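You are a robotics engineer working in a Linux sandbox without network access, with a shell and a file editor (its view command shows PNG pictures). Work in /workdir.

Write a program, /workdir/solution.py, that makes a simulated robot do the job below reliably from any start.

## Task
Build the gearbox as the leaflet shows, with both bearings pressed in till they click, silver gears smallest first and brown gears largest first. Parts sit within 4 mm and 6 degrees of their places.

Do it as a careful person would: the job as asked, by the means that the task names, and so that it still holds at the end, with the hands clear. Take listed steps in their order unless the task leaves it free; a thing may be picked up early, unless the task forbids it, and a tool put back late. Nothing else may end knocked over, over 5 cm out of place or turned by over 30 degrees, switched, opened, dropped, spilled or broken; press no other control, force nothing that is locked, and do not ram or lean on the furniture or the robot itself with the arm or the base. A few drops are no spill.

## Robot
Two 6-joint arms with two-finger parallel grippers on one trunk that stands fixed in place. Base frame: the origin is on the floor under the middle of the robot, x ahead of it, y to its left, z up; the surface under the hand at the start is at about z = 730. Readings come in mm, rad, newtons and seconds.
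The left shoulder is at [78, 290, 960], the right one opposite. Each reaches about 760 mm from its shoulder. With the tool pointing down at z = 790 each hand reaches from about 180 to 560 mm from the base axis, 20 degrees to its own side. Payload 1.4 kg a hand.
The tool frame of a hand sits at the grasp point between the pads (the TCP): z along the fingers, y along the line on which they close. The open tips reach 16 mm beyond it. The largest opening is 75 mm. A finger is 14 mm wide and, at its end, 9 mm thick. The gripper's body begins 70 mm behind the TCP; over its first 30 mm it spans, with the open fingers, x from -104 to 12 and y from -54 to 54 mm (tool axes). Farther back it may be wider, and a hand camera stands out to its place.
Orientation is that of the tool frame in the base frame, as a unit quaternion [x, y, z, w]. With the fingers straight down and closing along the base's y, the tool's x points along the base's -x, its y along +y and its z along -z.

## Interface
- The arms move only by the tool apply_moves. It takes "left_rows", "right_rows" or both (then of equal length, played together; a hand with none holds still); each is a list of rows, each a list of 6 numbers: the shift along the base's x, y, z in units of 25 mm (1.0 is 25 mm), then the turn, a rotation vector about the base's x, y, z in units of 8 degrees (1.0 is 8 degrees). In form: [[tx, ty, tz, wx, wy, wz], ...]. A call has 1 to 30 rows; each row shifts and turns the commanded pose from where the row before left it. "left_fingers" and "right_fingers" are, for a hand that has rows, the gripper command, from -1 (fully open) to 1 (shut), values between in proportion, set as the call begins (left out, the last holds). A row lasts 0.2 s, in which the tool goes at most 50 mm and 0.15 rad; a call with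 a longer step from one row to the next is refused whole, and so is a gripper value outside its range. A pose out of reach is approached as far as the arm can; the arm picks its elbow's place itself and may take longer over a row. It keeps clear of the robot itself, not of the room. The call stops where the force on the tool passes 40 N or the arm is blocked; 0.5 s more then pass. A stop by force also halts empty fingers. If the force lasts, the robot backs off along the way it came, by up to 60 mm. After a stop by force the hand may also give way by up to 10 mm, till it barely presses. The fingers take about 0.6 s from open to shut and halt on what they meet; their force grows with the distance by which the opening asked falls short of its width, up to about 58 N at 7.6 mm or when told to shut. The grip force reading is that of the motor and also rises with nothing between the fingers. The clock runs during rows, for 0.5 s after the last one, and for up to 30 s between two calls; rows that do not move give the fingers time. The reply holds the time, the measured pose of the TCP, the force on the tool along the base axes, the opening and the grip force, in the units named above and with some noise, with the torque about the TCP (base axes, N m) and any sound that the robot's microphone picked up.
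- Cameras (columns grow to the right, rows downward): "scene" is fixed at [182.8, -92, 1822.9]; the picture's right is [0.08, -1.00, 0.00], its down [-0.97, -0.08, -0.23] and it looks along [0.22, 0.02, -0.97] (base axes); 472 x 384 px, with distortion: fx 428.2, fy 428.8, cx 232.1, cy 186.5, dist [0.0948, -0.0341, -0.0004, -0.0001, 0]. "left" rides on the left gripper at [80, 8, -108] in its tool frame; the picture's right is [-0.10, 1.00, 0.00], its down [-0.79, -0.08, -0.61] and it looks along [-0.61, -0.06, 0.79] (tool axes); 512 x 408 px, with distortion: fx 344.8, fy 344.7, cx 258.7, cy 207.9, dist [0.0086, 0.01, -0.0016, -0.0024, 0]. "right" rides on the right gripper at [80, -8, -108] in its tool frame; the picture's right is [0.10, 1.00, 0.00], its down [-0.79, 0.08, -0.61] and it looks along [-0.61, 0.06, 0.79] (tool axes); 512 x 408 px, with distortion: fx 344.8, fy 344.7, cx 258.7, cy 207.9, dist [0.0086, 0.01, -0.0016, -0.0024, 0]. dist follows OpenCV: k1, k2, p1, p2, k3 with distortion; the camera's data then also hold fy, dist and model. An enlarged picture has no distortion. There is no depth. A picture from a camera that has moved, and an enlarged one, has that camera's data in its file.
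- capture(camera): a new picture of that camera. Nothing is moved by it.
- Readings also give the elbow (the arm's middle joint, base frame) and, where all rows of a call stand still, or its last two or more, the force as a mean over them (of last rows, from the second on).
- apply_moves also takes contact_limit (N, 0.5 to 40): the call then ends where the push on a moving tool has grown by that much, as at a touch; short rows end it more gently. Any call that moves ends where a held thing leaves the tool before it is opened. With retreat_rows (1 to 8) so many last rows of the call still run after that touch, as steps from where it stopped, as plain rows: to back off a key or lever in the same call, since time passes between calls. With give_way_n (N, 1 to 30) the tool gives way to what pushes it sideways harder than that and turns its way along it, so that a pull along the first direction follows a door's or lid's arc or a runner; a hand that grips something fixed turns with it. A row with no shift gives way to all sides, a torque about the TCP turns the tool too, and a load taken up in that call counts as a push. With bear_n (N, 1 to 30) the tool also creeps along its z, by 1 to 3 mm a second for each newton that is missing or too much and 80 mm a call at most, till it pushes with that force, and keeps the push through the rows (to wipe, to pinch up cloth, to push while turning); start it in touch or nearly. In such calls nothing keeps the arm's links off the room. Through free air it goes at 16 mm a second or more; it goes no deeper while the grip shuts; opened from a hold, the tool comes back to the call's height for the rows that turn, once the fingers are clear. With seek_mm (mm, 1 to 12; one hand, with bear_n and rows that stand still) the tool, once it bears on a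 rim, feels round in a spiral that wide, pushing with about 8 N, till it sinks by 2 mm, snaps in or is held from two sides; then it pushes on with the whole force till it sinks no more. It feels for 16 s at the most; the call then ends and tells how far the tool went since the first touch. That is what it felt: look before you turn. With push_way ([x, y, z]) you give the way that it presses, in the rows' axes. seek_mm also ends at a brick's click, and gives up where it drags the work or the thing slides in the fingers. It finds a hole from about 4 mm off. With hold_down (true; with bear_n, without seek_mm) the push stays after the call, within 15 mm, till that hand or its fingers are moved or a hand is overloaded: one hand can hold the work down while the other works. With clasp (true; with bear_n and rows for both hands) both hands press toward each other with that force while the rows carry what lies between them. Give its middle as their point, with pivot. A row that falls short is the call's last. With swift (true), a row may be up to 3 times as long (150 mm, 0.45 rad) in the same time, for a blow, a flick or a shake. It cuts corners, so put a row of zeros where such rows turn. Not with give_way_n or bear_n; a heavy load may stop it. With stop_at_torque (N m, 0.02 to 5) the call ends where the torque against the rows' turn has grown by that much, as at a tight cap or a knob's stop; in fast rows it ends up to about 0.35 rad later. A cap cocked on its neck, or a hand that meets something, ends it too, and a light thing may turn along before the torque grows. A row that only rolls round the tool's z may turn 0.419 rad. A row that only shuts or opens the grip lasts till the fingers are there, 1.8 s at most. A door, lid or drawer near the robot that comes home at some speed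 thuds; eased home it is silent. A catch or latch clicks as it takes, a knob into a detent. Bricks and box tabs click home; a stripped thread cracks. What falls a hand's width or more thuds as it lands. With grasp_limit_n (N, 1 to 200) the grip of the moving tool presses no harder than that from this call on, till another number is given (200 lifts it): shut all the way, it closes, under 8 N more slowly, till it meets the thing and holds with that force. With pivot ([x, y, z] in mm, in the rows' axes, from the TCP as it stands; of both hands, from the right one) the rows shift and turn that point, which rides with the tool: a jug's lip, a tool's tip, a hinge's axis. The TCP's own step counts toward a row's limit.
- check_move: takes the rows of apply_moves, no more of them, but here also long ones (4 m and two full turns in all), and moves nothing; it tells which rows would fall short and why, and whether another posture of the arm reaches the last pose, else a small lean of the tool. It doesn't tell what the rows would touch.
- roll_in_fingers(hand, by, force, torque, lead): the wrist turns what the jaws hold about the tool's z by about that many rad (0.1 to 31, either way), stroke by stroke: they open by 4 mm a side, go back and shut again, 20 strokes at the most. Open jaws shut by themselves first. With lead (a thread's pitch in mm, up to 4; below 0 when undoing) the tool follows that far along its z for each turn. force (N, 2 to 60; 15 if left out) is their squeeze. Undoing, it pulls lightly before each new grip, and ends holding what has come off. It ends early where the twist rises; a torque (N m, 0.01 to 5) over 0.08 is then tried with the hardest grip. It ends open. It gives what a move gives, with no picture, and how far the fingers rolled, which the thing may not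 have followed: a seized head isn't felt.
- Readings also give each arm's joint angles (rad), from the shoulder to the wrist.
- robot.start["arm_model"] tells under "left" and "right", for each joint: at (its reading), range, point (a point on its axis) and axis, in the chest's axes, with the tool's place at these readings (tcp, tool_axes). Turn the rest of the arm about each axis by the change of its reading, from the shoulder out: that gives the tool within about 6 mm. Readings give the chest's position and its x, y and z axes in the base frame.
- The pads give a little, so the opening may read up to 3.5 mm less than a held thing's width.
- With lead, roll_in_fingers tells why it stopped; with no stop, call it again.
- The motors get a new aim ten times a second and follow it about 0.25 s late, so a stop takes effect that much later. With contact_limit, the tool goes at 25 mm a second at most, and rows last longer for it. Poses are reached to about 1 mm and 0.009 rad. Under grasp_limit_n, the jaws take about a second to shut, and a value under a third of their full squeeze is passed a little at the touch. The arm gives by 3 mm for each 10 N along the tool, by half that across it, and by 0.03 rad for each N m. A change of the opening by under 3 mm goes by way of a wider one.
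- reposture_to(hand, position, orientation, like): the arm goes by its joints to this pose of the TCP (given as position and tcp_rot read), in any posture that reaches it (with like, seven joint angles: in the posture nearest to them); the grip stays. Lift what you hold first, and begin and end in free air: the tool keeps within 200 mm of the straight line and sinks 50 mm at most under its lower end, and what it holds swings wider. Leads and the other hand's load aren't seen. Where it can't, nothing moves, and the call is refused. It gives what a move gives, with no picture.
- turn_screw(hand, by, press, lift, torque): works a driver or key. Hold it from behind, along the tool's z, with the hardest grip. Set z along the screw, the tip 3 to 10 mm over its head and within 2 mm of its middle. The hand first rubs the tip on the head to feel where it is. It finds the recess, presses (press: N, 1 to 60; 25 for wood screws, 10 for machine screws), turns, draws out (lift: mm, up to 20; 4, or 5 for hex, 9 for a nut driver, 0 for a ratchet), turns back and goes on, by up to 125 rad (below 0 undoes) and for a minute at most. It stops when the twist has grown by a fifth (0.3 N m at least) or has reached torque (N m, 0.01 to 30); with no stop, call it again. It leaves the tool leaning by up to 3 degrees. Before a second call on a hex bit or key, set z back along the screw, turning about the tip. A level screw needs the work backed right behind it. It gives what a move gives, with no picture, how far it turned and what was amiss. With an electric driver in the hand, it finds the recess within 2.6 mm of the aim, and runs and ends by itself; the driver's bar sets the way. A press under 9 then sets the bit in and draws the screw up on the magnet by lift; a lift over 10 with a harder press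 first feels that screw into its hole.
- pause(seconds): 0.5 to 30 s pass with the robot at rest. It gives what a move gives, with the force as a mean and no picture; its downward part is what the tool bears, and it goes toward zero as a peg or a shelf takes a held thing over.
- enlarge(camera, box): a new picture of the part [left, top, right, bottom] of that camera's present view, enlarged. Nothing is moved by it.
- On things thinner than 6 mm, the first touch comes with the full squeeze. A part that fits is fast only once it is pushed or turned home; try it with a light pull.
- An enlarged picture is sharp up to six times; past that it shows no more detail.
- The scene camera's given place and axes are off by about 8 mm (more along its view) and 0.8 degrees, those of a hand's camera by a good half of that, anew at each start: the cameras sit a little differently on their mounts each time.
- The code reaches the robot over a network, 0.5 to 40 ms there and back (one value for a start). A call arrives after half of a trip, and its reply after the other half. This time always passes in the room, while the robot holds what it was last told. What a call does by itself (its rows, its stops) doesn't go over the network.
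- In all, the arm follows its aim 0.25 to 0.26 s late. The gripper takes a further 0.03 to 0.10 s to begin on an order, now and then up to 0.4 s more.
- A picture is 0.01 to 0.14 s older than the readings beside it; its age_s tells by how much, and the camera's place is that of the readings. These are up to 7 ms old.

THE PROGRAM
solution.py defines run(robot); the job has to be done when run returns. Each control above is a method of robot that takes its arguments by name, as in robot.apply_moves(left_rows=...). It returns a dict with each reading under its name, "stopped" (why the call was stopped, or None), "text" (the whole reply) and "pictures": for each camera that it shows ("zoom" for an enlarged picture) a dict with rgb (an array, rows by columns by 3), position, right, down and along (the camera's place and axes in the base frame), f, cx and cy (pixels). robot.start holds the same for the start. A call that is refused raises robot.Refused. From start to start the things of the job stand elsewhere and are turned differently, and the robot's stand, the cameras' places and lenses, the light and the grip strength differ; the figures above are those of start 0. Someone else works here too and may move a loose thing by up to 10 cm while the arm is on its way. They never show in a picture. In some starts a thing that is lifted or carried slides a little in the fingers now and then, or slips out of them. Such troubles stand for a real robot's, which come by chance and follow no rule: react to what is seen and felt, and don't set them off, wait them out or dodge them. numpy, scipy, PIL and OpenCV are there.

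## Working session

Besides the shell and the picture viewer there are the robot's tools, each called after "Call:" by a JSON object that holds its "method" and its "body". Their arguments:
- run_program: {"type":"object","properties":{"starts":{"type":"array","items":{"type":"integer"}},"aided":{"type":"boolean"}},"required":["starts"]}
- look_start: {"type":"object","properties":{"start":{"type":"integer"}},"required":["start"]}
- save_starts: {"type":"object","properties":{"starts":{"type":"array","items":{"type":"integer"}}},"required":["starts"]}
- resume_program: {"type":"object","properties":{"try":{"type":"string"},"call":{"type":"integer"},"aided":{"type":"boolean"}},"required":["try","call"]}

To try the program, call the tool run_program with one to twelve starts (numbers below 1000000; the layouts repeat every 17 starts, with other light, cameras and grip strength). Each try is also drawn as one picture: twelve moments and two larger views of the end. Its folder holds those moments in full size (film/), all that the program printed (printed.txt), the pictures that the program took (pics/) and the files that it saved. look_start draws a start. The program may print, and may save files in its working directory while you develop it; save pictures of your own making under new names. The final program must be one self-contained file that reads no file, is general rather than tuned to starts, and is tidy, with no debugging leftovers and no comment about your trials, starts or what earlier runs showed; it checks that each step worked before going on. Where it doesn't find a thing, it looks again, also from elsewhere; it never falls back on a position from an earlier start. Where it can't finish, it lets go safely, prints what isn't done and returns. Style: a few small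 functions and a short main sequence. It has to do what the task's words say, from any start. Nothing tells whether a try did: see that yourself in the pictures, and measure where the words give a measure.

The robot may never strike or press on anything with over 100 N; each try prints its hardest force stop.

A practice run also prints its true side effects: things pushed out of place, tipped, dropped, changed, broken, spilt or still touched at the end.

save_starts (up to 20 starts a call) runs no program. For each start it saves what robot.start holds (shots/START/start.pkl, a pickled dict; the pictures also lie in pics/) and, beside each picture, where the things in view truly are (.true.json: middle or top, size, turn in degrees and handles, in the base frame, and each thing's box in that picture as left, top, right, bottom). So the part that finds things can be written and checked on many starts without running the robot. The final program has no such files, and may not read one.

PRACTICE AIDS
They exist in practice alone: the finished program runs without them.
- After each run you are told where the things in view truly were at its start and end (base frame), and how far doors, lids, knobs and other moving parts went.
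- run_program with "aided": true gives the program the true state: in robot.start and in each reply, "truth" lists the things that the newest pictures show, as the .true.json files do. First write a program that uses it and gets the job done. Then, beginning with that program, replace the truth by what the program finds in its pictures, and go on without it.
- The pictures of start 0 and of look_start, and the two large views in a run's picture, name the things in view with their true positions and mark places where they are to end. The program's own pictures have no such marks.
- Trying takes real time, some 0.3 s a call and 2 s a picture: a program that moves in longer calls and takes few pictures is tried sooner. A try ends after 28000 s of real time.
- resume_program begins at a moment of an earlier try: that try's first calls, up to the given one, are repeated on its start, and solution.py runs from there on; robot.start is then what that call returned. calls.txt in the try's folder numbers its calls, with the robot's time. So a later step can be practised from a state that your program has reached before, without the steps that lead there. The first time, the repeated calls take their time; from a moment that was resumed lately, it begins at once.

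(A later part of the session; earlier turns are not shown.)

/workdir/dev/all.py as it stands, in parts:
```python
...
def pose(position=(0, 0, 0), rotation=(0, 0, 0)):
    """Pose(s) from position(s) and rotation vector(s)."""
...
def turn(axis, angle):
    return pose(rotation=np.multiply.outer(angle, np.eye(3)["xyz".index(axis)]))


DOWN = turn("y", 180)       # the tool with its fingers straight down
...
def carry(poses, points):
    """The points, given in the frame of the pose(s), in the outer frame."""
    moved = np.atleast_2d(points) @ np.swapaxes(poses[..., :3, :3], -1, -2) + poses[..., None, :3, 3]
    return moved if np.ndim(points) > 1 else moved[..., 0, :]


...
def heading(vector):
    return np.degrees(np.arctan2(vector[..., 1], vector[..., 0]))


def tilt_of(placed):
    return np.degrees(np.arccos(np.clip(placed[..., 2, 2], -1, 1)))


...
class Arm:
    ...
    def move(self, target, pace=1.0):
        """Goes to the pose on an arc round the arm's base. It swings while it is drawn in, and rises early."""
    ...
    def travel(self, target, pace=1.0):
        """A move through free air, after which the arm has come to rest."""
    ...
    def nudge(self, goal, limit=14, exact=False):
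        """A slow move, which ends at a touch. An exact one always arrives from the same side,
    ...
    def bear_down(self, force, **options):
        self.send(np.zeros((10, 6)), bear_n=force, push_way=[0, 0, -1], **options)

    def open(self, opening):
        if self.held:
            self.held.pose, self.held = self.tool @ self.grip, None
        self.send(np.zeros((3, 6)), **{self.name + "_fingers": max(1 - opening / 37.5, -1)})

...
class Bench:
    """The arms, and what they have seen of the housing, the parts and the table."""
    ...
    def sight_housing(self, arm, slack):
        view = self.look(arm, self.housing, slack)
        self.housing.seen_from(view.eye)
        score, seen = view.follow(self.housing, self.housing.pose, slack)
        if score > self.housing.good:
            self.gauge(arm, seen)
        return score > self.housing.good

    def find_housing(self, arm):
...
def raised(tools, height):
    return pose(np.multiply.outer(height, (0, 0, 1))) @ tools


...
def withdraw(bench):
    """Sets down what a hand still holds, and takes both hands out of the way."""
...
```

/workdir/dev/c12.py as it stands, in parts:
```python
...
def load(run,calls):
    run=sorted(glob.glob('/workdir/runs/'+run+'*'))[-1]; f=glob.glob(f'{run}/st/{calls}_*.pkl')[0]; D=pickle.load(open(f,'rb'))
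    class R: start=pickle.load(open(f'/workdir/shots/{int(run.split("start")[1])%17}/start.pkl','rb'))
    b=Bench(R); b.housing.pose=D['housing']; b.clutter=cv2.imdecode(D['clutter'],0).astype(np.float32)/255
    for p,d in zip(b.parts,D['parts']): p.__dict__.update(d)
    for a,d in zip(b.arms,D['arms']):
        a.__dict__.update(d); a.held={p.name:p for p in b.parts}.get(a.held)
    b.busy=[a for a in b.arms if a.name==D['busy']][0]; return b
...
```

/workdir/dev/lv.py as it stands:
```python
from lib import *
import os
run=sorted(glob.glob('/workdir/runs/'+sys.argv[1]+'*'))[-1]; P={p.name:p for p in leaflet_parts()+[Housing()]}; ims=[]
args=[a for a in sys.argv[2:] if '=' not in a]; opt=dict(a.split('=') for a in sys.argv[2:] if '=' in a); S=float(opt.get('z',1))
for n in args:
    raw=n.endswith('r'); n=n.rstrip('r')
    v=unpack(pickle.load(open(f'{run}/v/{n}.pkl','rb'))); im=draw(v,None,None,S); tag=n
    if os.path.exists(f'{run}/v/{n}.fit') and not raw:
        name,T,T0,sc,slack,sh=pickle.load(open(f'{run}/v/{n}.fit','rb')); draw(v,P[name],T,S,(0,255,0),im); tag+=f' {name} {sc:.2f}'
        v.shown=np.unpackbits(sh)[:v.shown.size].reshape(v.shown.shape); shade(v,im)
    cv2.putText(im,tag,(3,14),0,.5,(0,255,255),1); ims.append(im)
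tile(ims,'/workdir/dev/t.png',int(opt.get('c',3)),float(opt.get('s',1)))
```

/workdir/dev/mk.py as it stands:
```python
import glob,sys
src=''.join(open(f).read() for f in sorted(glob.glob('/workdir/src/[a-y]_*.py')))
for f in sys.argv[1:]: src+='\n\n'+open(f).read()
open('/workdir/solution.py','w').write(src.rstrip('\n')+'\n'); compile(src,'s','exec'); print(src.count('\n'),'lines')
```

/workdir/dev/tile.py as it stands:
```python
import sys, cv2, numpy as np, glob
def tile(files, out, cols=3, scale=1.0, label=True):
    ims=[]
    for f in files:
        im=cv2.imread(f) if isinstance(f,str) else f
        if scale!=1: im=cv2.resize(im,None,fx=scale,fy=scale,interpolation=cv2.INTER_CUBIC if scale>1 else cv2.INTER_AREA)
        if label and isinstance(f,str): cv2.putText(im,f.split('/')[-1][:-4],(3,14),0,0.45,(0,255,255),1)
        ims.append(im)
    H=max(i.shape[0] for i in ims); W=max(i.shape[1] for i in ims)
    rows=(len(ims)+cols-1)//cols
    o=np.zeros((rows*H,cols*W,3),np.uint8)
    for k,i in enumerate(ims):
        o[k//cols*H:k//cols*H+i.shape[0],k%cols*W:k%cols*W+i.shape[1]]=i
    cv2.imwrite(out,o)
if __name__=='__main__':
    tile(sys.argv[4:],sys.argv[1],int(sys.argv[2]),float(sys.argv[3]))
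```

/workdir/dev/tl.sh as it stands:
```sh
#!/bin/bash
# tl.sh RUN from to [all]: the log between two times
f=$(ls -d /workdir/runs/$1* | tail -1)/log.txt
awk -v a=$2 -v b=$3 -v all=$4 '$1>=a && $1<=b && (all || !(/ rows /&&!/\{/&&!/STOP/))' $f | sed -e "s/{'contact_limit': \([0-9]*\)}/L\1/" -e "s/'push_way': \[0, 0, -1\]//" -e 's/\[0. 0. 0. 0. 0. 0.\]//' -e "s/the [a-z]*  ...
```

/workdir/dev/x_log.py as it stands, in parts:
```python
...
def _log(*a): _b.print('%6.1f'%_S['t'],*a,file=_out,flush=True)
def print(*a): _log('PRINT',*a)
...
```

```bash
cd /workdir; dev/tl.sh 024_start10 725 835 | grep -v "see#.*housing" | cut -c1-170; dev/tl.sh 024_start10 905 1100 | grep -E "STOP|seek|err.*\] tilt" | grep -A1 -E "STOP|seek" | cut -c1-170;  grep -E "see#" runs/024_start10/log.txt | awk '$1>745 && $1<800 {print $1,$2}' | tr '\n' ' '
```

```text
 725.9 l rows 4 [0.4 -1.4 -17.7 -0. -0. -0. ] L14 -> [342.9 231.2 748.8] F [-0.5 0.6 1.5] w 45.0 s0.00 
 725.9 see#153 small silver gear 0.69 c1.0 [342.4 232.9 732.6] d [0.1 -0.5 -1.7] tilt 1.3
 727.9 l rows 5 fingers 1 -> [343.1 231. 748.4] F [-1.9 0.8 2. ] w 29.0 s0.00 
 732.8 == deliver left small silver gear calls 428
 732.8 see#154 small silver gear 0.57 c1.0 [343.3 232.9 849.2] d [-0. -0. 0.1] tilt 1.4
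 732.8 hold small silver gear [1.8 -0.1 15.7] slant 5.3 side -0.0 w 29.0
 732.8 == place left small silver gear calls 429
 739.4 err [10.7 0.2 75.9] tilt 2.2
 742.4 l rows 6 [-11.2 0.4 -11.8 -1.7 -1.4 -1. ] L14 -> [307.6 -97.1 850.1] F [1.4 -3.5 -0.4] w 29.0 s0.04 
 742.4 see#156 small silver gear 0.54 c1.0 [308.6 -96.3 836.8] d [0. 0. 0.] tilt 1.0
 742.4 hold small silver gear [1.8 -0.1 15.7] slant 5.3 side -0.0 w 29.0
 742.4 err [-2.5 1.6 62. ] tilt 1.1
 744.5 l rows 6 [2.2 -1.4 -2. -0.6 -0.9 0.4] L14 -> [309.5 -98.4 845.7] F [3.1 -2.1 0.4] w 29.0 s0.00 
 744.5 err [-1.8 1.1 58.4] tilt 0.5
 746.7 l rows 7 [1.6 -1.1 1.6 0. -0.5 0.4] L14 -> [311.7 -100.5 849.3] F [1.1 -2.8 1. ] w 29.0 s0.05 
 746.7 err [0.2 -0.8 62. ] tilt 0.4
 746.7 steer off 0.87
 750.4 l rows 16 [0. 0. -68. 0. 0. 0.] L15 -> [310.6 -100.1 807.1] F [-2.8 4.4 1.4] w 29.0 s0.00 STOP force
 750.4 err [0.3 -1. 20.2] tilt 0.3
 766.3 l rows 10 {'bear_n': 15, , 'seek_mm': 6} -> [309.3 -101. 805.9] F [-0.1 2.1 3.6] w 29.0 s0.00 STOP it sank and bears again, or is h went: [-0.8, 0.3, -2.4]
 766.3 err [0.4 -2. 17.8] tilt 4.7
 769.5 see#162 small silver gear 0.53 c1.0 [311.9 -103.3 834.7] d [0.1 0.2 0.2] tilt 4.0
 769.5 hold small silver gear [1.9 0. 15.4] slant 5.3 side -0.0 w 29.0
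 769.5 err [-0.9 -2. 60.6] tilt 4.2
 772.0 l rows 7 [1.7 0.8 -0.6 3.6 2.3 -0.8] L14 -> [311.3 -98.1 855.1] F [-0.1 0.4 1.3] w 29.0 s0.03 
 772.0 err [1. -0.8 68.8] tilt 0.4
 774.6 l rows 5 [-0.9 0.6 -8.8 0.4 0.2 -0.3] L14 -> [310.1 -98. 846.9] F [-0.3 -0.1 -0.1] w 29.0 s0.02 
 774.6 err [-0.6 0.8 58.7] tilt 0.3
 774.6 steer off 1.01
 778.0 l rows 16 [0. 0. -68. 0. -0. 0.] L15 -> [310.8 -100.3 808.9] F [-1.3 2.1 2.9] w 29.0 s0.00 STOP force
 778.0 err [-0.2 -0.3 20.5] tilt 0.1
 795.5 l rows 10 {'bear_n': 15, , 'seek_mm': 9} -> [311.2 -99.5 806.2] F [-1.6 4.3 7.1] w 29.0 s0.00 went: [-0.4, -0.2, -0.9]
 795.5 err [-0.1 -0.8 19.6] tilt 2.1
 798.6 see#168 small silver gear 0.52 c1.0 [308.7 -102. 830.9] d [0.1 0.1 -0. ] tilt 0.6
 798.6 hold small silver gear [1.9 0. 15.5] slant 5.3 side -0.0 w 29.0
 798.6 err [-4.3 -0.9 55.7] tilt 1.0
 801.4 l rows 8 [4.3 0.5 4.3 1. -0. -0.4] L14 -> [310.1 -99.2 852.8] F [-1.7 2.9 -0.3] w 29.0 s0.01 
 801.4 err [-0.7 -0.8 67.4] tilt 0.7
 804.1 l rows 6 [0.7 0.5 -7.4 0.7 -0.2 0.3] L14 -> [311.5 -100.6 846.4] F [0.6 0.1 0.6] w 29.0 s0.04 
 804.1 err [-1.3 -1.2 59.8] tilt 0.5
 806.2 l rows 7 [1.1 1.1 0.2 0.2 -0.5 0.4] L14 -> [311.8 -98.6 847.5] F [-0.2 0.4 0.7] w 29.0 s0.03 
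 806.2 err [1. 0.9 61.2] tilt 0.2
 808.2 l rows 6 [-1.1 -0.9 -1.2 -0.2 -0.1 0.2] L14 -> [310.8 -97.3 844.1] F [2.4 -2.7 -0.3] w 29.0 s0.00 
 808.2 err [0.5 1.3 56.1] tilt 0.2
 808.2 steer off 1.44
 811.8 l rows 16 [0. 0. -68. 0. 0. 0.] L15 -> [310.1 -98.3 802.1] F [-2.4 2.9 2.6] w 29.0 s0.00 STOP force
 811.8 err [1.5 0.7 16. ] tilt 0.7
 829.4 l rows 10 {'bear_n': 15, , 'seek_mm': 9} -> [307.8 -99.2 800.1] F [3.8 -0.8 8.4] w 29.0 s0.00 went: [-1.2, -1.2, -3.0]
 829.4 err [1.1 -0.9 13. ] tilt 3.0
 832.8 PRINT Trying again: the small silver gear did not go in.
 911.5 l rows 16 [0. 0. -68. 0. -0. -0.] L15 -> [311.3 -97.4 803.5] F [-2.3 3. 1.7] w 29.5 s0.00 STOP force
 911.5 err [0.3 0.3 16.4] tilt 0.4
 928.9 l rows 10 {'bear_n': 15, , 'seek_mm': 6} -> [309.3 -95.6 798.6] F [-2.2 3.4 10. ] w 29.5 s0.00 went: [-0.4, 0.0, -4.1]
 928.9 err [0. -1.7 12.4] tilt 5.6
--
 945.8 l rows 16 [0. 0. -68. -0. 0. 0.] L15 -> [312.9 -99. 802.4] F [-2.8 4.8 0.1] w 29.5 s0.00 STOP force
 945.8 err [1.3 -0.1 16.9] tilt 0.8
 963.3 l rows 10 {'bear_n': 15, , 'seek_mm': 9} -> [308.5 -98.6 797.5] F [3.7 -0.5 11.2] w 29.5 s0.00 went: [-1.6, 0.6, -3.9]
 963.3 err [0.4 -1.2 13.1] tilt 6.1
--
 975.0 l rows 16 [0. 0. -68. 0. 0. 0.] L15 -> [311.3 -98.1 803.7] F [-1. 2. 3.6] w 29.5 s0.00 STOP force
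 975.0 err [0.5 0.4 16.4] tilt 0.4
 992.5 l rows 10 {'bear_n': 15, , 'seek_mm': 9} -> [312.4 -97.8 801.6] F [-3.7 2.9 8.7] w 29.5 s0.00 went: [-0.5, -0.7, -1.9]
 992.5 err [-0.1 -1.1 14.7] tilt 2.7
1016.5 l rows 10 [1.8 -1.7 -43.6 -0.6 0.6 -0.7] L8 -> [422.2 184.2 746.9] F [2.4 -1.5 3.5] w 29.5 s0.00 STOP force
1062.0 err [6. -3.3 78.3] tilt 2.1
--
1075.9 l rows 16 [0. 0. -68. -0. 0. 0.] L15 -> [311.7 -99.1 801.5] F [-3.2 5.4 0. ] w 29.3 s0.00 STOP force
1075.9 err [1.1 0.1 15.1] tilt 0.6
1092.3 l rows 10 {'bear_n': 15, , 'seek_mm': 6} -> [311.7 -99.2 787.1] F [1.6 -3.6 4.7] w 29.3 s0.00 STOP it sank and bears again, or is h went: [0.0, -0.1, -15.8] heard:
1092.3 err [0.8 -1.4 -0.6] tilt 4.4
746.7 see#159 750.4 see#160 766.3 see#161 769.5 see#162 769.5 see#163 772.0 see#164 774.6 see#165 778.0 see#166 795.5 see#167 798.6 see#168 798.6 see#169 
```

```bash
cd /workdir; cat > dev/c13.py <<'E'
from lib import *
def rel(run,n,H):
    e=pickle.load(open(sorted(glob.glob(f'/workdir/runs/{run}*'))[-1]+f'/v/{n}.pkl','rb')); 
    name,T,T0,sc,slack,sh=pickle.load(open(sorted(glob.glob(f'/workdir/runs/{run}*'))[-1]+f'/v/{n}.fit','rb'))
    tool=inv(T)@e['tool']
    print(run,n,'w',e['w'],'tool in housing',tool[:3,3],'head %.0f'%heading(-tool[:3,0]),'pitch %.0f'%(180-tilt_of(tool)))
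    for nm,p in (('post+',(0,78,86)),('post-',(0,-78,86)),('post+sh',(0,78,77)),('post-sh',(0,-78,77)),('silver',(0,21.6,91)),('brown',(0,-21.6,91))):
        print('   ',nm,carry(inv(tool),p))
for a in sys.argv[1:]: rel(*a.split(':'),None)
E
cd dev; python3 c13.py 024_start5:172 024_start5:185 024_start10:160 024_start10:166; cd ..; python3 dev/lv.py 024_start10 160r 161r 166r c=3
```

```text
024_start5 172 w 52.1 tool in housing [  0.21 -21.51  68.08] head -120 pitch 6
    post+ [ 83.46 -50.49 -26.65]
    post- [-50.36  28.49 -12.81]
    post+sh [ 84.36 -50.53 -17.69]
    post-sh [-49.46  28.45  -3.85]
    silver [ 34.58 -21.91 -26.62]
    brown [ -2.48  -0.04 -22.79]
024_start5 185 w 52.1 tool in housing [ -0.1  -21.9   68.88] head -120 pitch 5
    post+ [ 84.8  -49.65 -24.85]
    post- [-49.9   28.1  -12.67]
    post+sh [ 85.59 -49.68 -15.89]
    post-sh [-49.1   28.07  -3.71]
    silver [ 35.66 -21.53 -25.43]
    brown [ -1.64   0.   -22.06]
024_start10 160 w 29.0 tool in housing [ 0.28 20.32 77.46] head -111 pitch 6
    post+ [ 52.79 -20.59 -13.77]
    post- [-92.48  34.44   0.5 ]
    post+sh [ 53.66 -20.61  -4.81]
    post-sh [-91.61  34.42   9.46]
    silver [ -0.21  -0.68 -13.58]
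    brown [-40.44  14.56  -9.63]
024_start10 166 w 29.0 tool in housing [-0.45 20.9  77.51] head -110 pitch 5
    post+ [ 52.64 -19.51 -13.43]
    post- [-92.89  35.     0.13]
    post+sh [ 53.47 -19.53  -4.46]
    post-sh [-92.07  34.97   9.09]
    silver [ -0.43   0.21 -13.5 ]
    brown [-40.74  15.3   -9.75]
```

View /workdir/dev/t.png

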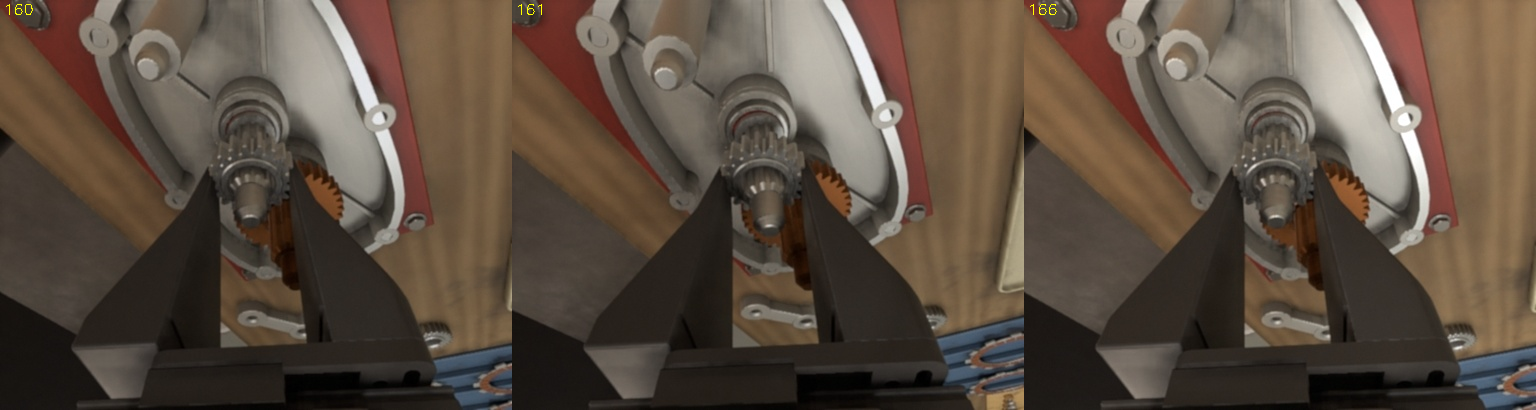

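```bash
cd /workdir/dev; cat > x_finger.py <<'E'
def _run(robot):
    bench=Bench(robot); arm=bench.arms[0]; _log('CWD',_os.getcwd())
    bench.find_housing(arm)
    first=bench.housing.pose[1,3]>-30
    post=carry(bench.housing.pose,(0,78,86.5)); R=turn('z',-40)@DOWN
    def at(x,y,z):
        T=R.copy(); T[:3,3]=post-R[:3,:3]@(x,y,z); return T
    arm.travel(at(0,0,50)); arm.open(40)
    for dy in ((3,-6,18,-12) if first else (10,26,34)):
        for x in (20,12,0,-14,-22,-30,-38,-46,-54,-62,-70,-80):
            if dy<0 and x in (20,12,-70,-80) or dy>20 and x in (20,-80): continue
            g=at(x,20+dy,26); arm.move(g,0.5); arm.nudge(g,exact=True)
            if x in (20,-14,-46): bench.sight_housing(arm,6); arm.nudge(g,exact=True)
            arm.nudge(raised(arm.tool,-66),limit=9); st=arm.reply['stopped']
            if st: arm.bear_down(3)
            _log('PROBE',dy,x,carry(inv(arm.tool),post)-(0,20,0),bool(st),np.array(arm.reply['left_force']))
            arm.move(raised(arm.tool,g[2,3]-arm.tool[2,3]),0.5)
    withdraw(bench)
E
python3 mk.py x_log.py x_finger.py
```

```text
1508 lines
```

Call:
{"method": "run_program", "body": {"starts": [0,13]}}

```text
start 0: the program ran to its end; ended at 435 s after 228 calls; force stops 0; side effects: none; picture: runs/025_start0/film.png
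truly, at the start (base frame, mm): silver gear shaft middle [324.0, 161.0, 777.0], turned -79.0 degrees; small silver gear middle [271.0, -85.0, 736.0], turned -106.0 degrees; medium silver gear middle [510.0, -319.0, 736.0], turned 180.0 degrees; large silver gear middle [555.0, -241.0, 740.0], turned -61.0 degrees; brown gear shaft middle [272.0, 164.0, 769.0], turned -168.0 degrees; large brown gear middle [554.0, 60.0, 740.0], turned -5.0 degrees; medium brown gear middle [606.0, 319.0, 736.0], turned -103.0 degrees; small brown gear middle [338.0, -251.0, 736.0], turned -164.0 degrees; shaft bridge middle [420.0, -231.0, 736.0], turned -89.0 degrees; small red-sealed bearing middle [633.0, 134.0, 734.0], turned -151.0 degrees; large red-sealed bearing middle [538.0, 134.0, 740.0], turned 179.0 degrees; cork clutch disc middle [368.0, -435.0, 744.0], turned -90.0 degrees; shaft block middle [376.0, 202.0, 742.0], turned -91.0 degrees; cork clutch disc middle [368.0, -579.0, 744.0], turned -76.0 degrees; ribbed drain board middle [440.0, -507.0, 736.0], turned -90.0 degrees; cork clutch disc middle [512.0, -435.0, 744.0], turned -62.0 degrees
truly, at the end (base frame, mm): silver gear shaft middle [324.0, 161.0, 777.0], turned -79.0 degrees; small silver gear middle [271.0, -85.0, 736.0], turned -106.0 degrees; medium silver gear middle [510.0, -319.0, 736.0], turned 180.0 degrees; large silver gear middle [555.0, -241.0, 740.0], turned -61.0 degrees; brown gear shaft middle [272.0, 164.0, 769.0], turned -168.0 degrees; large brown gear middle [554.0, 60.0, 740.0], turned -5.0 degrees; medium brown gear middle [606.0, 319.0, 736.0], turned -103.0 degrees; small brown gear middle [338.0, -251.0, 736.0], turned -164.0 degrees; shaft bridge middle [420.0, -231.0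, 736.0], turned -89.0 degrees; small red-sealed bearing middle [633.0, 134.0, 734.0], turned -151.0 degrees; large red-sealed bearing middle [538.0, 134.0, 740.0], turned 179.0 degrees; yellow bump stop middle [340.0, 480.0, 741.0], turned -90.0 degrees; cork clutch disc middle [368.0, -435.0, 744.0], turned -90.0 degrees; cork clutch disc middle [368.0, -579.0, 744.0], turned -76.0 degrees; black spring cap middle [440.0, 460.0, 739.0], turned -90.0 degrees; ribbed drain board middle [440.0, -507.0, 736.0], turned -90.0 degrees
fitted 0

start 13: the program ran to its end; ended at 361 s after 184 calls; force stops 0; side effects: none; picture: runs/025_start13/film.png
truly, at the start (base frame, mm): silver gear shaft middle [433.0, 76.0, 769.0], turned 151.0 degrees; small silver gear middle [315.0, 0.0, 736.0], turned -7.0 degrees; medium silver gear middle [718.0, -234.0, 736.0], turned -99.0 degrees; large silver gear middle [604.0, 148.0, 740.0], turned -20.0 degrees; brown gear shaft middle [675.0, 78.0, 769.0], turned -100.0 degrees; large brown gear middle [596.0, -10.0, 740.0], turned -52.0 degrees; medium brown gear middle [647.0, 267.0, 736.0], turned -106.0 degrees; small brown gear middle [520.0, -136.0, 736.0], turned 86.0 degrees; shaft bridge middle [389.0, -289.0, 736.0], turned 125.0 degrees; small red-sealed bearing middle [291.0, 87.0, 734.0], turned -126.0 degrees; large red-sealed bearing middle [350.0, 209.0, 744.0], turned -104.0 degrees; shaft block middle [417.0, 182.0, 742.0], turned -100.0 degrees; long gear tray middle [596.0, -55.0, 735.0], turned -90.0 degrees; black spring cap middle [490.0, 410.0, 739.0], turned -90.0 degrees
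truly, at the end (base frame, mm): silver gear shaft middle [433.0, 76.0, 769.0], turned 151.0 degrees; small silver gear middle [315.0, 0.0, 736.0], turned -7.0 degrees; medium silver gear middle [718.0, -234.0, 736.0], turned -99.0 degrees; large silver gear middle [604.0, 148.0, 740.0], turned -20.0 degrees; brown gear shaft middle [675.0, 78.0, 769.0], turned -100.0 degrees; large brown gear middle [596.0, -10.0, 740.0], turned -52.0 degrees; medium brown gear middle [647.0, 267.0, 736.0], turned -106.0 degrees; small brown gear middle [520.0, -136.0, 736.0], turned 86.0 degrees; shaft bridge middle [389.0, -289.0, 736.0], turned 125.0 degrees; small red-sealed bearing middle [291.0, 87.0, 734.0], turned -126.0 degrees; large red-sealed bearing middle [350.0, 209.0, 744.0], turned -104.0 degrees; cork clutch disc middle [418.0, -485.0, 744.0], turned -90.0 degrees; cork clutch disc middle [418.0, -629.0, 744.0], turned -76.0 degrees; black spring cap middle [490.0, 410.0, 739.0], turned -90.0 degrees; ribbed drain board middle [490.0, -557.0, 736.0], turned -90.0 degrees; shaft block middle [417.0, 182.0, 742.0], turned -100.0 degrees
fitted 0
```

```bash
cd /workdir; grep -hE "PROBE|CWD|Error|PRINT" runs/025_start{0,13}/log.txt | sed -e 's/^ *[0-9.]* PROBE//' -e 's/  */ /g' -e 's/\[ /[/g' -e 's/True \[.*//' -e 's/False.*/-/' | paste - - - | cut -c1-200
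```

```text
 0.0 CWD /workdir/runs/025_start0	 3 20 [19.7 3.3 -39.4] -	 3 12 [11. 3. 7.6] 
 3 0 [2.6 4.9 16.2] 	 3 -14 [-13.2 1.6 4.3] 	 3 -22 [-24.4 2.1 3.8] 
 3 -30 [-30.4 4.3 3.7] 	 3 -38 [-40.7 6.1 -13.8] 	 3 -46 [-44.7 2.5 -13.9] 
 3 -54 [-56.7 3. -34.4] 	 3 -62 [-65.2 1.6 -33.6] -	 3 -70 [-73.2 3.3 -33.8] 
 3 -80 [-81. 4.3 -35.6] -	 -6 0 [-5. -9.1 7.5] 	 -6 -14 [-17.5 -5.1 -4.7] 
 -6 -22 [-23.8 -4.9 -5.7] 	 -6 -30 [-30.6 -5.8 -35.7] -	 -6 -38 [-36.8 -5.4 -35.2] -
 -6 -46 [-45.1 -7. -39.4] -	 -6 -54 [-55.7 -5. -36.8] -	 -6 -62 [-63.4 -4.7 -36.9] -
 18 20 [20.9 19.5 -37.8] -	 18 12 [13.6 16.9 -19.9] 	 18 0 [0.7 16.5 -11.2] 
 18 -14 [-13.9 16.9 -15. ] 	 18 -22 [-17.5 19.9 -23.5] 	 18 -30 [-31.3 16.6 -13.8] 
 18 -38 [-41.7 17.1 -13.7] 	 18 -46 [-46.8 18.9 -13.4] 	 18 -54 [-56.7 19.4 -22.8] 
 18 -62 [-65.3 18.8 -34.4] 	 18 -70 [-74.7 18.2 -34.8] -	 18 -80 [-82.9 17.6 -40.9] -
 -12 0 [-2. -11.5 -40.7] -	 -12 -14 [-15.9 -11. -40.3] -	 -12 -22 [-22.7 -12.1 -36.1] -
 -12 -30 [-30.9 -10.8 -38.2] -	 -12 -38 [-37.6 -11.1 -40.9] -	 -12 -46 [-45.5 -11.4 -38.1] -
 -12 -54 [-53.1 -13. -38.7] -	 -12 -62 [-64.1 -11.8 -36.5] -	 0.0 CWD /workdir/runs/025_start13
 10 20 [20.6 9.5 -35.3] -	 10 12 [11.7 9.1 5.8] -	 10 0 [2.1 11.2 14. ] 
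 10 -14 [-12.5 9. 1.6] 	 10 -22 [-22.9 11.2 -5.7] 	 10 -30 [-28.9 11.5 -6.1] 
 10 -38 [-41.4 7.8 -17. ] 	 10 -46 [-42.5 8.6 -18.8] 	 10 -54 [-54. 11.1 -27. ] 
 10 -62 [-60.2 9.2 -32.8] -	 10 -70 [-73.5 8.3 -37.7] -	 10 -80 [-81.7 11.4 -34.9] -
 26 12 [6.2 24.4 -37.8] -	 26 0 [0.9 27.5 -38.7] -	 26 -14 [-14.9 23.5 -37.2] -
 26 -22 [-19.7 27. -35.8] -	 26 -30 [-33.5 23.6 -38. ] -	 26 -38 [-40.6 28.4 -34.9] -
 26 -46 [-44.9 23.5 -38.5] -	 26 -54 [-54.8 24.1 -38.5] -	 26 -62 [-64.8 25.7 -41.5] -
 26 -70 [-71.3 25.6 -35.9] -	 34 12 [5.9 32.3 -38.5] -	 34 0 [3.3 31.6 -43.4] -
 34 -14 [-14. 33.2 -38.1] -	 34 -22 [-22.8 33.6 -40.6] -	 34 -30 [-30.6 33.8 -34.5] -
 34 -38 [-38.5 34.9 -40.8] -	 34 -46 [-45.4 32.6 -38.9] -	 34 -54 [-53.9 33.8 -36.9] -
 34 -62 [-62. 34.9 -34.4] -	 34 -70 [-72. 35.4 -34.1] -	
```

```bash
cd /workdir; dev/tl.sh 024_start13 640 880 | grep -v "map small" | cut -c1-150 | head -90
```

```text
 651.2 see#161 medium silver gear 0.65 c1.0 [712.3 -236.9 735.2] d [1.2 -1. -1.5] tilt 0.3
 651.2 plan medium silver gear cost 19.0 right slant 50 off 2 pitch 50 head 6 at [712.3 -236.8 735.2]
 657.5 r rows 3 fingers -0.36 -> [640.2 -245.3 851.1] F [3.1 0.2 -0.5] w 51.0 s0.00 
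 663.9 r rows 25 [61.9 7.3 -72.8 0.1 -0.8 0.2] L14 -> [704. -239.1 779.5] F [-6. -0.5 1.9] w 51.0 s0.11 
 663.9 see#163 medium silver gear 0.15 c1.0 [717. -235.7 735. ] d [4.7 1.1 -0.2] tilt 3.0
 663.9 PRINT Trying again: the medium silver gear is not where it should be.
 669.3 == survey
 672.4 see#165 medium silver gear 0.67 c1.0 [711.6 -241.2 737.2] d [1.6 0.6 -1.3] tilt 0.5
 672.4 map medium silver gear [712 -241 737] 0.67; small brown gear [512 -137 735] 0.77; large silver gear [599 146 738] 0.73; bridge [382 -291 734] 0
 672.4 == pick medium silver gear calls 418
 672.4 plan medium silver gear cost 28.0 right slant 50 off 5 pitch 50 head -24 at [711.6 -241.1 737.2]
 676.6 see#166 medium silver gear 0.64 c1.0 [713.6 -236.8 736.2] d [2. 4.3 -1. ] tilt 0.5
 676.6 plan medium silver gear cost 28.7 right slant 50 off 5 pitch 50 head 16 at [713.6 -236.8 736.2]
 683.4 r rows 3 fingers -0.36 -> [640.1 -258.8 851.3] F [4.3 0.6 -0.7] w 51.0 s0.00 
 688.7 r rows 24 [57.3 17.3 -72. -0.6 -0.8 0.9] L14 -> [701.8 -239.2 785.5] F [-3.4 0.2 1.6] w 51.0 s0.09 
 688.7 see#168 medium silver gear 0.40 c0.5 [739.3 -232.8 746.5] d [25.7 4. 10.3] tilt 7.0
 688.7 PRINT Trying again: the medium silver gear is not where it should be.
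 694.0 == survey
 697.2 see#170 medium silver gear 0.68 c1.0 [712.1 -240. 736.4] d [0.8 0.4 -0.5] tilt 0.5
 697.2 map medium silver gear [712 -240 736] 0.68; small brown gear [512 -137 735] 0.77; large silver gear [599 146 738] 0.73; bridge [382 -291 734] 0
 697.2 == pick medium silver gear calls 435
 697.2 plan medium silver gear cost 29.1 right slant 50 off 5 pitch 50 head -24 at [712.1 -240. 736.4]
 701.3 see#171 medium silver gear 0.65 c1.0 [712.1 -238.8 735.9] d [0.1 1.2 -0.5] tilt 0.5
 701.3 plan medium silver gear cost 28.0 right slant 50 off 5 pitch 50 head -24 at [712.1 -238.7 735.9]
 709.6 r rows 3 fingers -0.36 -> [646. -208.8 858.3] F [-3.1 -1.2 -0.5] w 51.0 s0.00 
 714.9 r rows 24 [50.7 -23.1 -79.3 -0. 1.2 0. ] L14 -> [697.7 -233.2 782.4] F [-6.9 -0.7 0.7] w 51.0 s0.46 
 714.9 see#173 medium silver gear 0.26 c1.0 [695.6 -232.5 740.9] d [-16.5 6.2 5. ] tilt 5.2
 714.9 PRINT Trying again: the medium silver gear is not where it should be.
 720.3 == survey
 726.3 see#175 medium silver gear 0.67 c1.0 [712.1 -239. 737. ] d [0.6 0.4 -0.4] tilt 0.4
 726.3 map medium silver gear [712 -239 737] 0.67; small brown gear [512 -137 735] 0.77; large silver gear [599 146 738] 0.73; bridge [382 -291 734] 0
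 726.3 == pick medium silver gear calls 452
 726.3 plan medium silver gear cost 35.4 right slant 50 off 5 pitch 50 head 36 at [712.1 -239. 737. ]
 731.9 see#176 medium silver gear 0.66 c1.0 [712.1 -237.6 735.8] d [0. 1.4 -1.2] tilt 0.3
 731.9 plan medium silver gear cost 35.8 right slant 50 off 5 pitch 50 head 36 at [712.1 -237.5 735.8]
 739.2 r rows 3 fingers -0.36 -> [653. -283.4 853.5] F [-3.5 1.1 0.4] w 51.0 s0.00 
 744.7 r rows 25 [45.5 35.9 -74.7 0.2 -1. 0. ] L14 -> [698.7 -245.2 779.1] F [-4.6 0.2 0.7] w 51.0 s0.49 
 744.7 see#178 medium silver gear 0.48 c1.0 [709.4 -242.3 737.8] d [-2.7 -4.8 2. ] tilt 1.2
 746.6 r rows 6 [-2.2 -6.4 -14.4 -0. 0.8 -1. ] L14 -> [696.8 -251. 765.3] F [-5.1 -0.3 1.6] w 51.0 s0.47 
 746.6 steer off 1.68
 748.9 r rows 4 [-1.1 -1.3 -16.9 0. 0. 0. ] L14 -> [696.3 -254.9 745.5] F [-0.6 -0.3 2.4] w 51.0 s0.46 
 749.8 r rows 1 [-0.5 2.1 2.3 0. -0. 0. ] L14 -> [696.4 -251.9 746. ] F [3.9 -1.5 3.7] w 50.9 s0.43 
 751.8 r rows 5 fingers 1 -> [696.8 -252.4 746.2] F [-2.9 0.3 0.6] w 0.4 s0.44 
 756.6 == deliver right medium silver gear calls 468
 756.6 PRINT Trying again: the medium silver gear is not where it should be.
 762.1 r rows 3 fingers -0.36 -> [693. -253.7 859.2] F [6.6 -0.3 -0.8] w 50.6 s0.55 
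 762.1 == survey
 764.9 see#180 medium silver gear 0.73 c1.0 [728.1 -231. 736.1] d [4.3 1.5 -3.3] tilt 0.5
 764.9 map medium silver gear [728 -231 736] 0.73; small brown gear [512 -137 735] 0.77; large silver gear [599 146 738] 0.73; bridge [382 -291 734] 0
 764.9 == pick medium silver gear calls 474
 764.9 plan medium silver gear cost 39.0 right slant 50 off 5 pitch 50 head -6 at [728.1 -231. 736.1]
 769.0 see#181 medium silver gear 0.73 c1.0 [728.5 -226.8 735.9] d [0.4 4.2 -0.2] tilt 0.5
 769.0 plan medium silver gear cost 36.5 right slant 50 off 5 pitch 50 head 4 at [728.5 -226.7 735.9]
 775.6 r rows 3 fingers -0.36 -> [655.1 -233.3 849.1] F [4.5 0.4 -0.5] w 50.6 s0.00 
 780.7 r rows 23 [56.6 5.3 -70.1 -0.1 -0. 0. ] L14 -> [714.8 -227.8 788.3] F [-0.2 0.4 1.8] w 50.6 s0.35 
 780.7 see#183 medium silver gear 0.49 c0.0 [721. -241.9 752.6] d [-7.5 -15.2 16.7] tilt 7.9
 783.9 r rows 8 [-6.9 -18.6 -5.9 0.1 8.7 0.3] L14 -> [704.6 -246.8 778.8] F [1.9 1.3 0. ] w 50.6 s0.82 
 787.8 r rows 7 [1.1 3.5 3.1 -0. -0.5 1.1] L14 -> [707. -241.7 784.4] F [-3. -0.1 1.5] w 50.6 s0.84 
 787.8 steer off 1.46
 791.2 r rows 4 [-0.5 -1.4 -17.5 -0. -0. 0. ] L14 -> [705.2 -243.7 765.7] F [-3.3 -0.4 1.3] w 50.6 s0.78 
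 795.1 r rows 5 fingers 1 -> [706.3 -243.9 763. ] F [-4. 0.1 1.7] w 0.0 s0.78 
 799.8 == deliver right medium silver gear calls 493
 799.8 PRINT Trying again: the medium silver gear is not where it should be.
 805.3 r rows 3 fingers -0.36 -> [661.4 -247.3 861.3] F [5.8 0.6 -0.5] w 50.6 s0.07 
 805.3 == survey
 807.1 see#185 medium silver gear 0.74 c1.0 [727.9 -226.7 736.6] d [0.4 0.2 -0.1] tilt 0.5
 807.1 map medium silver gear [728 -227 737] 0.74; small brown gear [512 -137 735] 0.77; large silver gear [599 146 738] 0.73; bridge [382 -291 734] 0
 807.1 == pick medium silver gear calls 499
 807.1 plan medium silver gear cost 38.4 right slant 50 off 5 pitch 50 head -6 at [727.9 -226.6 736.6]
 811.2 see#186 medium silver gear 0.73 c1.0 [729.1 -226.3 735.6] d [1.2 0.3 -1.1] tilt 0.4
 811.2 plan medium silver gear cost 36.8 right slant 50 off 5 pitch 50 head 4 at [729.1 -226.2 735.6]
 817.8 r rows 3 fingers -0.36 -> [653.6 -233.8 852.9] F [4.8 -0.1 -1.5] w 50.6 s0.00 
 823.1 r rows 24 [58.7 6.3 -74.2 0.2 -0.2 -0.9] L14 -> [716.8 -223.9 785.4] F [-4.7 -0.1 1.6] w 50.6 s0.42 
 823.1 see#188 medium silver gear 0.51 c0.0 [725. -242.3 752.6] d [-4.1 -16.1 17.1] tilt 10.4
 825.7 r rows 9 [-5.9 -20.6 -4.3 -5.3 9.4 0.4] L14 -> [709. -243.7 781.4] F [0.4 0.4 0.3] w 50.6 s1.03 
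 825.7 steer off 1.73
 829.1 r rows 4 [1. 1.4 -15.5 -0. 0. -0. ] L14 -> [708. -244.1 761.3] F [1.5 1. -0.7] w 50.6 s1.02 
 831.8 r rows 1 [1. 1. 3.4 0. -0. -0. ] L14 -> [715.1 -242.7 771.4] F [-3.1 -0.4 0.7] w 50.6 s1.03 
 834.8 r rows 2 [-3.8 -0.5 -4.3 0. 0. -0. ] L14 -> [701.8 -243.8 756.4] F [6. 0.7 -1. ] w 50.6 s0.94 
 837.7 r rows 2 [3.5 0.3 5.8 -0. -0. 0. ] L14 -> [715.1 -243.2 772.6] F [-3.5 -0.9 1.5] w 50.6 s1.04 
 837.7 PRINT Trying again: the fingers did not get down round the medium silver gear.
 845.7 == pick medium silver gear calls 522
 845.7 plan medium silver gear cost 154.7 right slant 50 off 5 pitch 41 head 6 at [725. -242.3 752.6]
 849.8 see#189 medium silver gear 0.71 c1.0 [729.8 -227.9 738.3] d [4.8 14.4 -14.3] tilt 0.4
 849.8 plan medium silver gear cost 45.5 right slant 50 off 5 pitch 50 head -1 at [729.7 -227.9 738.3]
 856.0 r rows 3 fingers -0.36 -> [654.4 -228.2 852.3] F [2.7 0.1 -1.1] w 50.6 s0.00 
 861.3 r rows 24 [58.4 0.6 -71. -0.3 -0.7 -0.4] L14 -> [714.9 -224.4 790.2] F [-5.8 -1.2 1.1] w 50.6 s0.39 
 861.3 see#191 medium silver gear 0.45 c1.0 [728.8 -228.4 737. ] d [-0.9 -0.5 -1.3] tilt 0.6
 863.8 r rows 9 [-1.3 -4.2 -26.9 -0.3 0.9 0.1] L14 -> [710.5 -230.2 763.3] F [-0.1 0.3 0.5] w 50.6 s0.36 
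 865.7 r rows 7 [1.4 2.2 0.8 -0. -0.3 0.7] L14 -> [711.9 -228.5 764.3] F [-5.4 -0.5 1.7] w 50.6 s0.37 
```

```bash
cd /workdir; python3 dev/lv.py 024_start13 162r 163 168 178 183 191 c=3
```

```text
(no output)
```

View /workdir/dev/t.png

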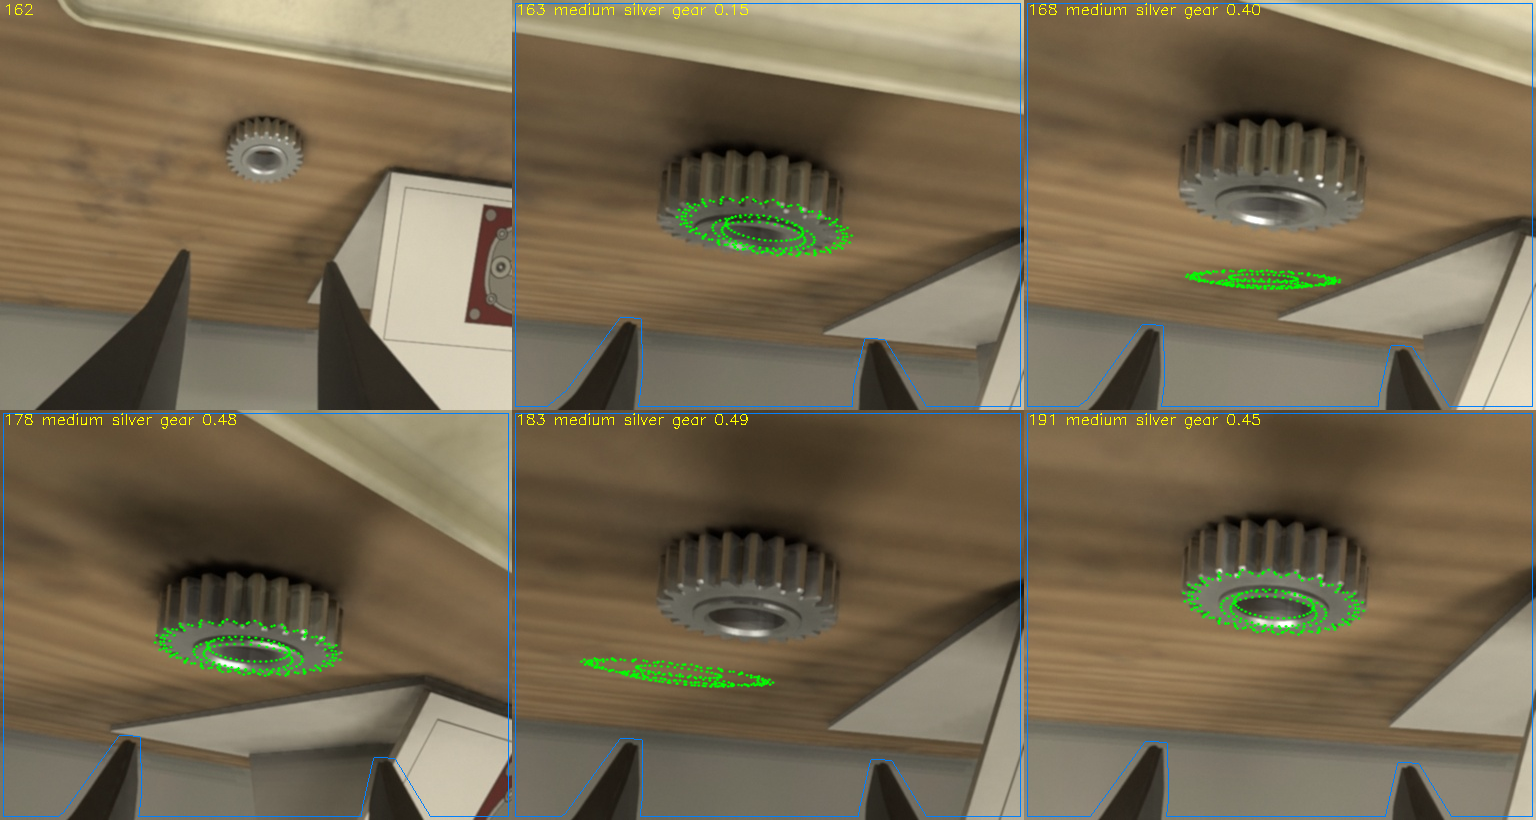

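```bash
cd /workdir; grep -h "STOP" runs/024_start10/log.txt | grep -v "force\|sank" | cut -c1-220; grep -n "stopped" runs/024_start10/calls.txt | head -3; dev/tl.sh 024_start10 495 548 | grep -v "map small"| cut -c1-150; echo; dev/tl.sh 024_start10 1350 1375 | cut -c1-150; echo; dev/tl.sh 024_start10 1415 1441 | grep -v "see#.*housing" | cut -c1-150
```

```text
 517.2   r rows 17 [  0.    0.  108.3   0.    0.    0. ]  -> [ 524.1 -311.6  875.7] F [1.1 0.5 1.1] w 0.1 s0.00 STOP the held thing left the tool; th
 627.0   l rows 18 [  0.    0.  113.2   0.    0.    0. ]  -> [509.3  11.2 826.6] F [ 0.3 -0.7  1.1] w 0.0 s0.27 STOP the held thing left the tool; th
1134.0   r rows 17 [  0.    0.  108.6  -0.   -0.    0. ]  -> [ 489.8 -125.3  841.5] F [1.9 1.9 1.3] w 0.0 s0.57 STOP the held thing left the tool; th
 498.4 see#105 brown shaft 0.74 c1.0 [519.1 -313.1 773.2] d [3.3 -1.8 -0.8] tilt 0.8
 498.4 plan brown shaft cost 1.4 right slant 20 off 3 pitch 20 head -5 at [519.1 -313.1 773.2]
 505.2 r rows 3 fingers 0.08 -> [506.7 -309.8 855.1] F [3.2 0.2 -0.4] w 34.5 s0.00 
 507.1 r rows 7 [11.3 -3. -7. -0.5 -1.1 -0. ] L14 -> [519.1 -312.5 853.1] F [0.4 -0.2 1. ] w 34.5 s0.00 
 507.1 see#107 brown shaft 0.73 c1.0 [521.3 -313.8 770.9] d [2.2 -0.7 -2.3] tilt 1.0
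 509.5 r rows 8 [1.9 -0.2 -22.4 -0.3 0.6 0.3] L14 -> [520. -311.6 830.1] F [-3.2 0. 1.3] w 34.5 s0.00 
 509.5 see#108 brown shaft 0.76 c1.0 [521.1 -313.5 771.7] d [-0.3 0.3 0.7] tilt 1.0
 509.5 steer off 0.62
 512.3 r rows 10 [-0.2 0.6 -42.8 0. -0. 0. ] L14 -> [520.9 -311.9 787.7] F [-1. -0.3 -0.2] w 34.5 s0.00 
 512.3 see#109 brown shaft 0.79 c1.0 [520.2 -311.8 771.4] d [-0.9 1.7 -0.3] tilt 0.9
 514.3 r rows 5 fingers 1 -> [521.4 -311.7 787.1] F [1.1 0.4 6.3] w 19.5 s0.00 
 517.2 r rows 17 [0. 0. 108.3 0. 0. 0. ] -> [524.1 -311.6 875.7] F [1.1 0.5 1.1] w 0.1 s0.00 STOP the held thing left the tool; th
 517.2 PRINT Trying again: the right arm was stopped on its way.
 520.0 r rows 3 fingers 0.08 -> [523. -311.7 875.5] F [-4.4 -0.1 -0.7] w 34.0 s0.00 
 520.0 == survey
 521.4 see#111 brown shaft 0.77 c1.0 [522.9 -312.4 770.2] d [-0.5 -0.1 0.8] tilt 1.1
 521.4 map brown shaft [523 -312 770] 0.77; large brown gear [514 9 741] 0.75; small silver gear [349 240 739] 0.94; medium brown gear [488 -128 746] 
 521.4 == pick brown shaft calls 307
 521.4 plan brown shaft cost 1.3 right slant 20 off 3 pitch 20 head -10 at [522.9 -312.4 770.2]
 525.7 see#112 brown shaft 0.74 c1.0 [523.9 -312.1 772.3] d [1. 0.3 2. ] tilt 0.7
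 525.7 plan brown shaft cost 1.4 right slant 20 off 3 pitch 20 head -2 at [523.9 -312.1 772.3]
 532.5 r rows 3 fingers 0.08 -> [508.5 -310.8 857.7] F [3.9 0. -0.1] w 34.0 s0.00 
 534.6 r rows 8 [14.3 -1.1 -10.5 -0.4 -1.3 -1. ] L14 -> [524.7 -310.9 851.9] F [0. 0.1 0.8] w 34.0 s0.00 
 534.6 see#114 brown shaft 0.76 c1.0 [523.2 -314.5 771.1] d [-0.7 -2.4 -1.2] tilt 1.0
 536.8 r rows 7 [-1.6 -2.9 -19.7 -0.4 0.8 0.3] L14 -> [522.2 -312.7 830.9] F [-0.2 -0.3 1.4] w 34.0 s0.00 
 536.8 see#115 brown shaft 0.75 c1.0 [523.3 -314.3 771.9] d [0.1 0.2 0.8] tilt 0.9
 536.8 steer off 0.56
 539.5 r rows 10 [-0.6 0.2 -44.1 -0. -0. 0. ] L14 -> [521.7 -314.2 787.5] F [-0.5 -0.5 1.5] w 34.0 s0.00 
 539.5 see#116 brown shaft 0.80 c1.0 [523.5 -313.8 771.4] d [0.2 0.5 -0.5] tilt 1.0
 541.4 r rows 5 fingers 1 -> [522.8 -312.1 787.7] F [0.4 -0.4 3.8] w 19.4 s0.00 
 546.1 == deliver right brown shaft calls 324
 546.1 see#117 brown shaft 0.74 c1.0 [520.3 -313.7 878.9] d [-0.4 0.4 -0.3] tilt 0.7
 546.1 hold brown shaft [2.7 0.3 12.4] slant 20.4 side -0.8 w 19.4
 546.1 == place right brown shaft calls 325

1351.2 r rows 3 fingers -0.41 -> [312.9 -94.4 811.3] F [0.6 0.3 -0.1] w 53.2 s0.00 
1354.2 == make_fast large silver gear calls 768
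1354.2 == inspect large silver gear calls 768
1354.2 see#286 housing 0.76 c1.0 [310.8 -120.4 752.2] d [-1.1 0.5 2.2] tilt 0.2
1354.2 see#287 large silver gear 0.68 c1.0 [311.9 -99.7 799. ] d [0. -0.1 0.1] tilt 0.1
1354.2 MISFIT large silver gear True [0. -0.5 -0.5] 0.0
1354.2 == pick bridge calls 770
1354.2 plan bridge cost 12.3 right slant 0 off 0 pitch 3 head -56 at [247.9 -299.7 734.9]
1360.2 see#288 bridge 0.36 c0.7 [232.1 -305.9 725.8] d [-15.9 -6.1 -9.1] tilt 6.0
1360.2 PRINT Trying again: the bridge is not where it should be.
1360.2 == survey
1369.3 see#291 bridge 0.93 c0.9 [261.4 -353.4 732.9] d [0.2 0. -0. ] tilt 3.3
1369.3 map bridge [261 -353 733] 0.93
1369.3 == pick bridge calls 781
1369.3 plan bridge cost 10.9 right slant 0 off 0 pitch 3 head -54 at [261.4 -353.4 732.9]
1373.2 see#292 bridge 0.92 c0.9 [260.7 -351.4 734.5] d [-0.7 2. 1.6] tilt 4.1
1373.2 plan bridge cost 4.0 right slant 5 off 1 pitch 7 head -53 at [260.7 -351.4 734.5]

1416.3 r rows 6 [1. -0.4 -0.3 -0.2 0.1 -0.2] L14 -> [312.2 -118.3 846.7] F [-1.8 -1. 0.1] w 16.8 s0.00 
1416.3 err [-0.3 0.9 17.8 -0.1 0.9 17.7] tilt 0.1
1416.3 steer off 0.89
1418.6 r rows 7 [0. 0. -27. 0. 0. 0.] L15 -> [311.4 -118.9 831.1] F [-0.9 0.3 3.5] w 16.8 s0.00 STOP force
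1418.6 err [-0.1 -0.5 0.7 -0.1 -0.5 1.2] tilt 0.2
1436.0 r rows 10 {'bear_n': 15, , 'seek_mm': 6} -> [309.2 -114.1 829.4] F [2. -6.5 6.6] w 16.9 s0.00 went: [-1.1, 0.5, -2.0]
1436.0 err [-0.1 -0.9 -3.7 -0.2 -0.8 1.8] tilt 3.9
1437.7 r rows 3 fingers 0.30 -> [308.1 -115.8 828. ] F [1.9 -2.7 2.2] w 26.5 s0.00 
1440.0 == make_fast bridge calls 819
1440.0 == inspect bridge calls 819
1440.0 see#307 bridge 0.66 c0.9 [311.7 -120.2 812.1] d [0.2 1.2 0.1] tilt 0.8
1440.0 MISFIT bridge True [-0.2 0.6 -0.9] 0.0
1440.0 PRINT The gearbox is built.
```

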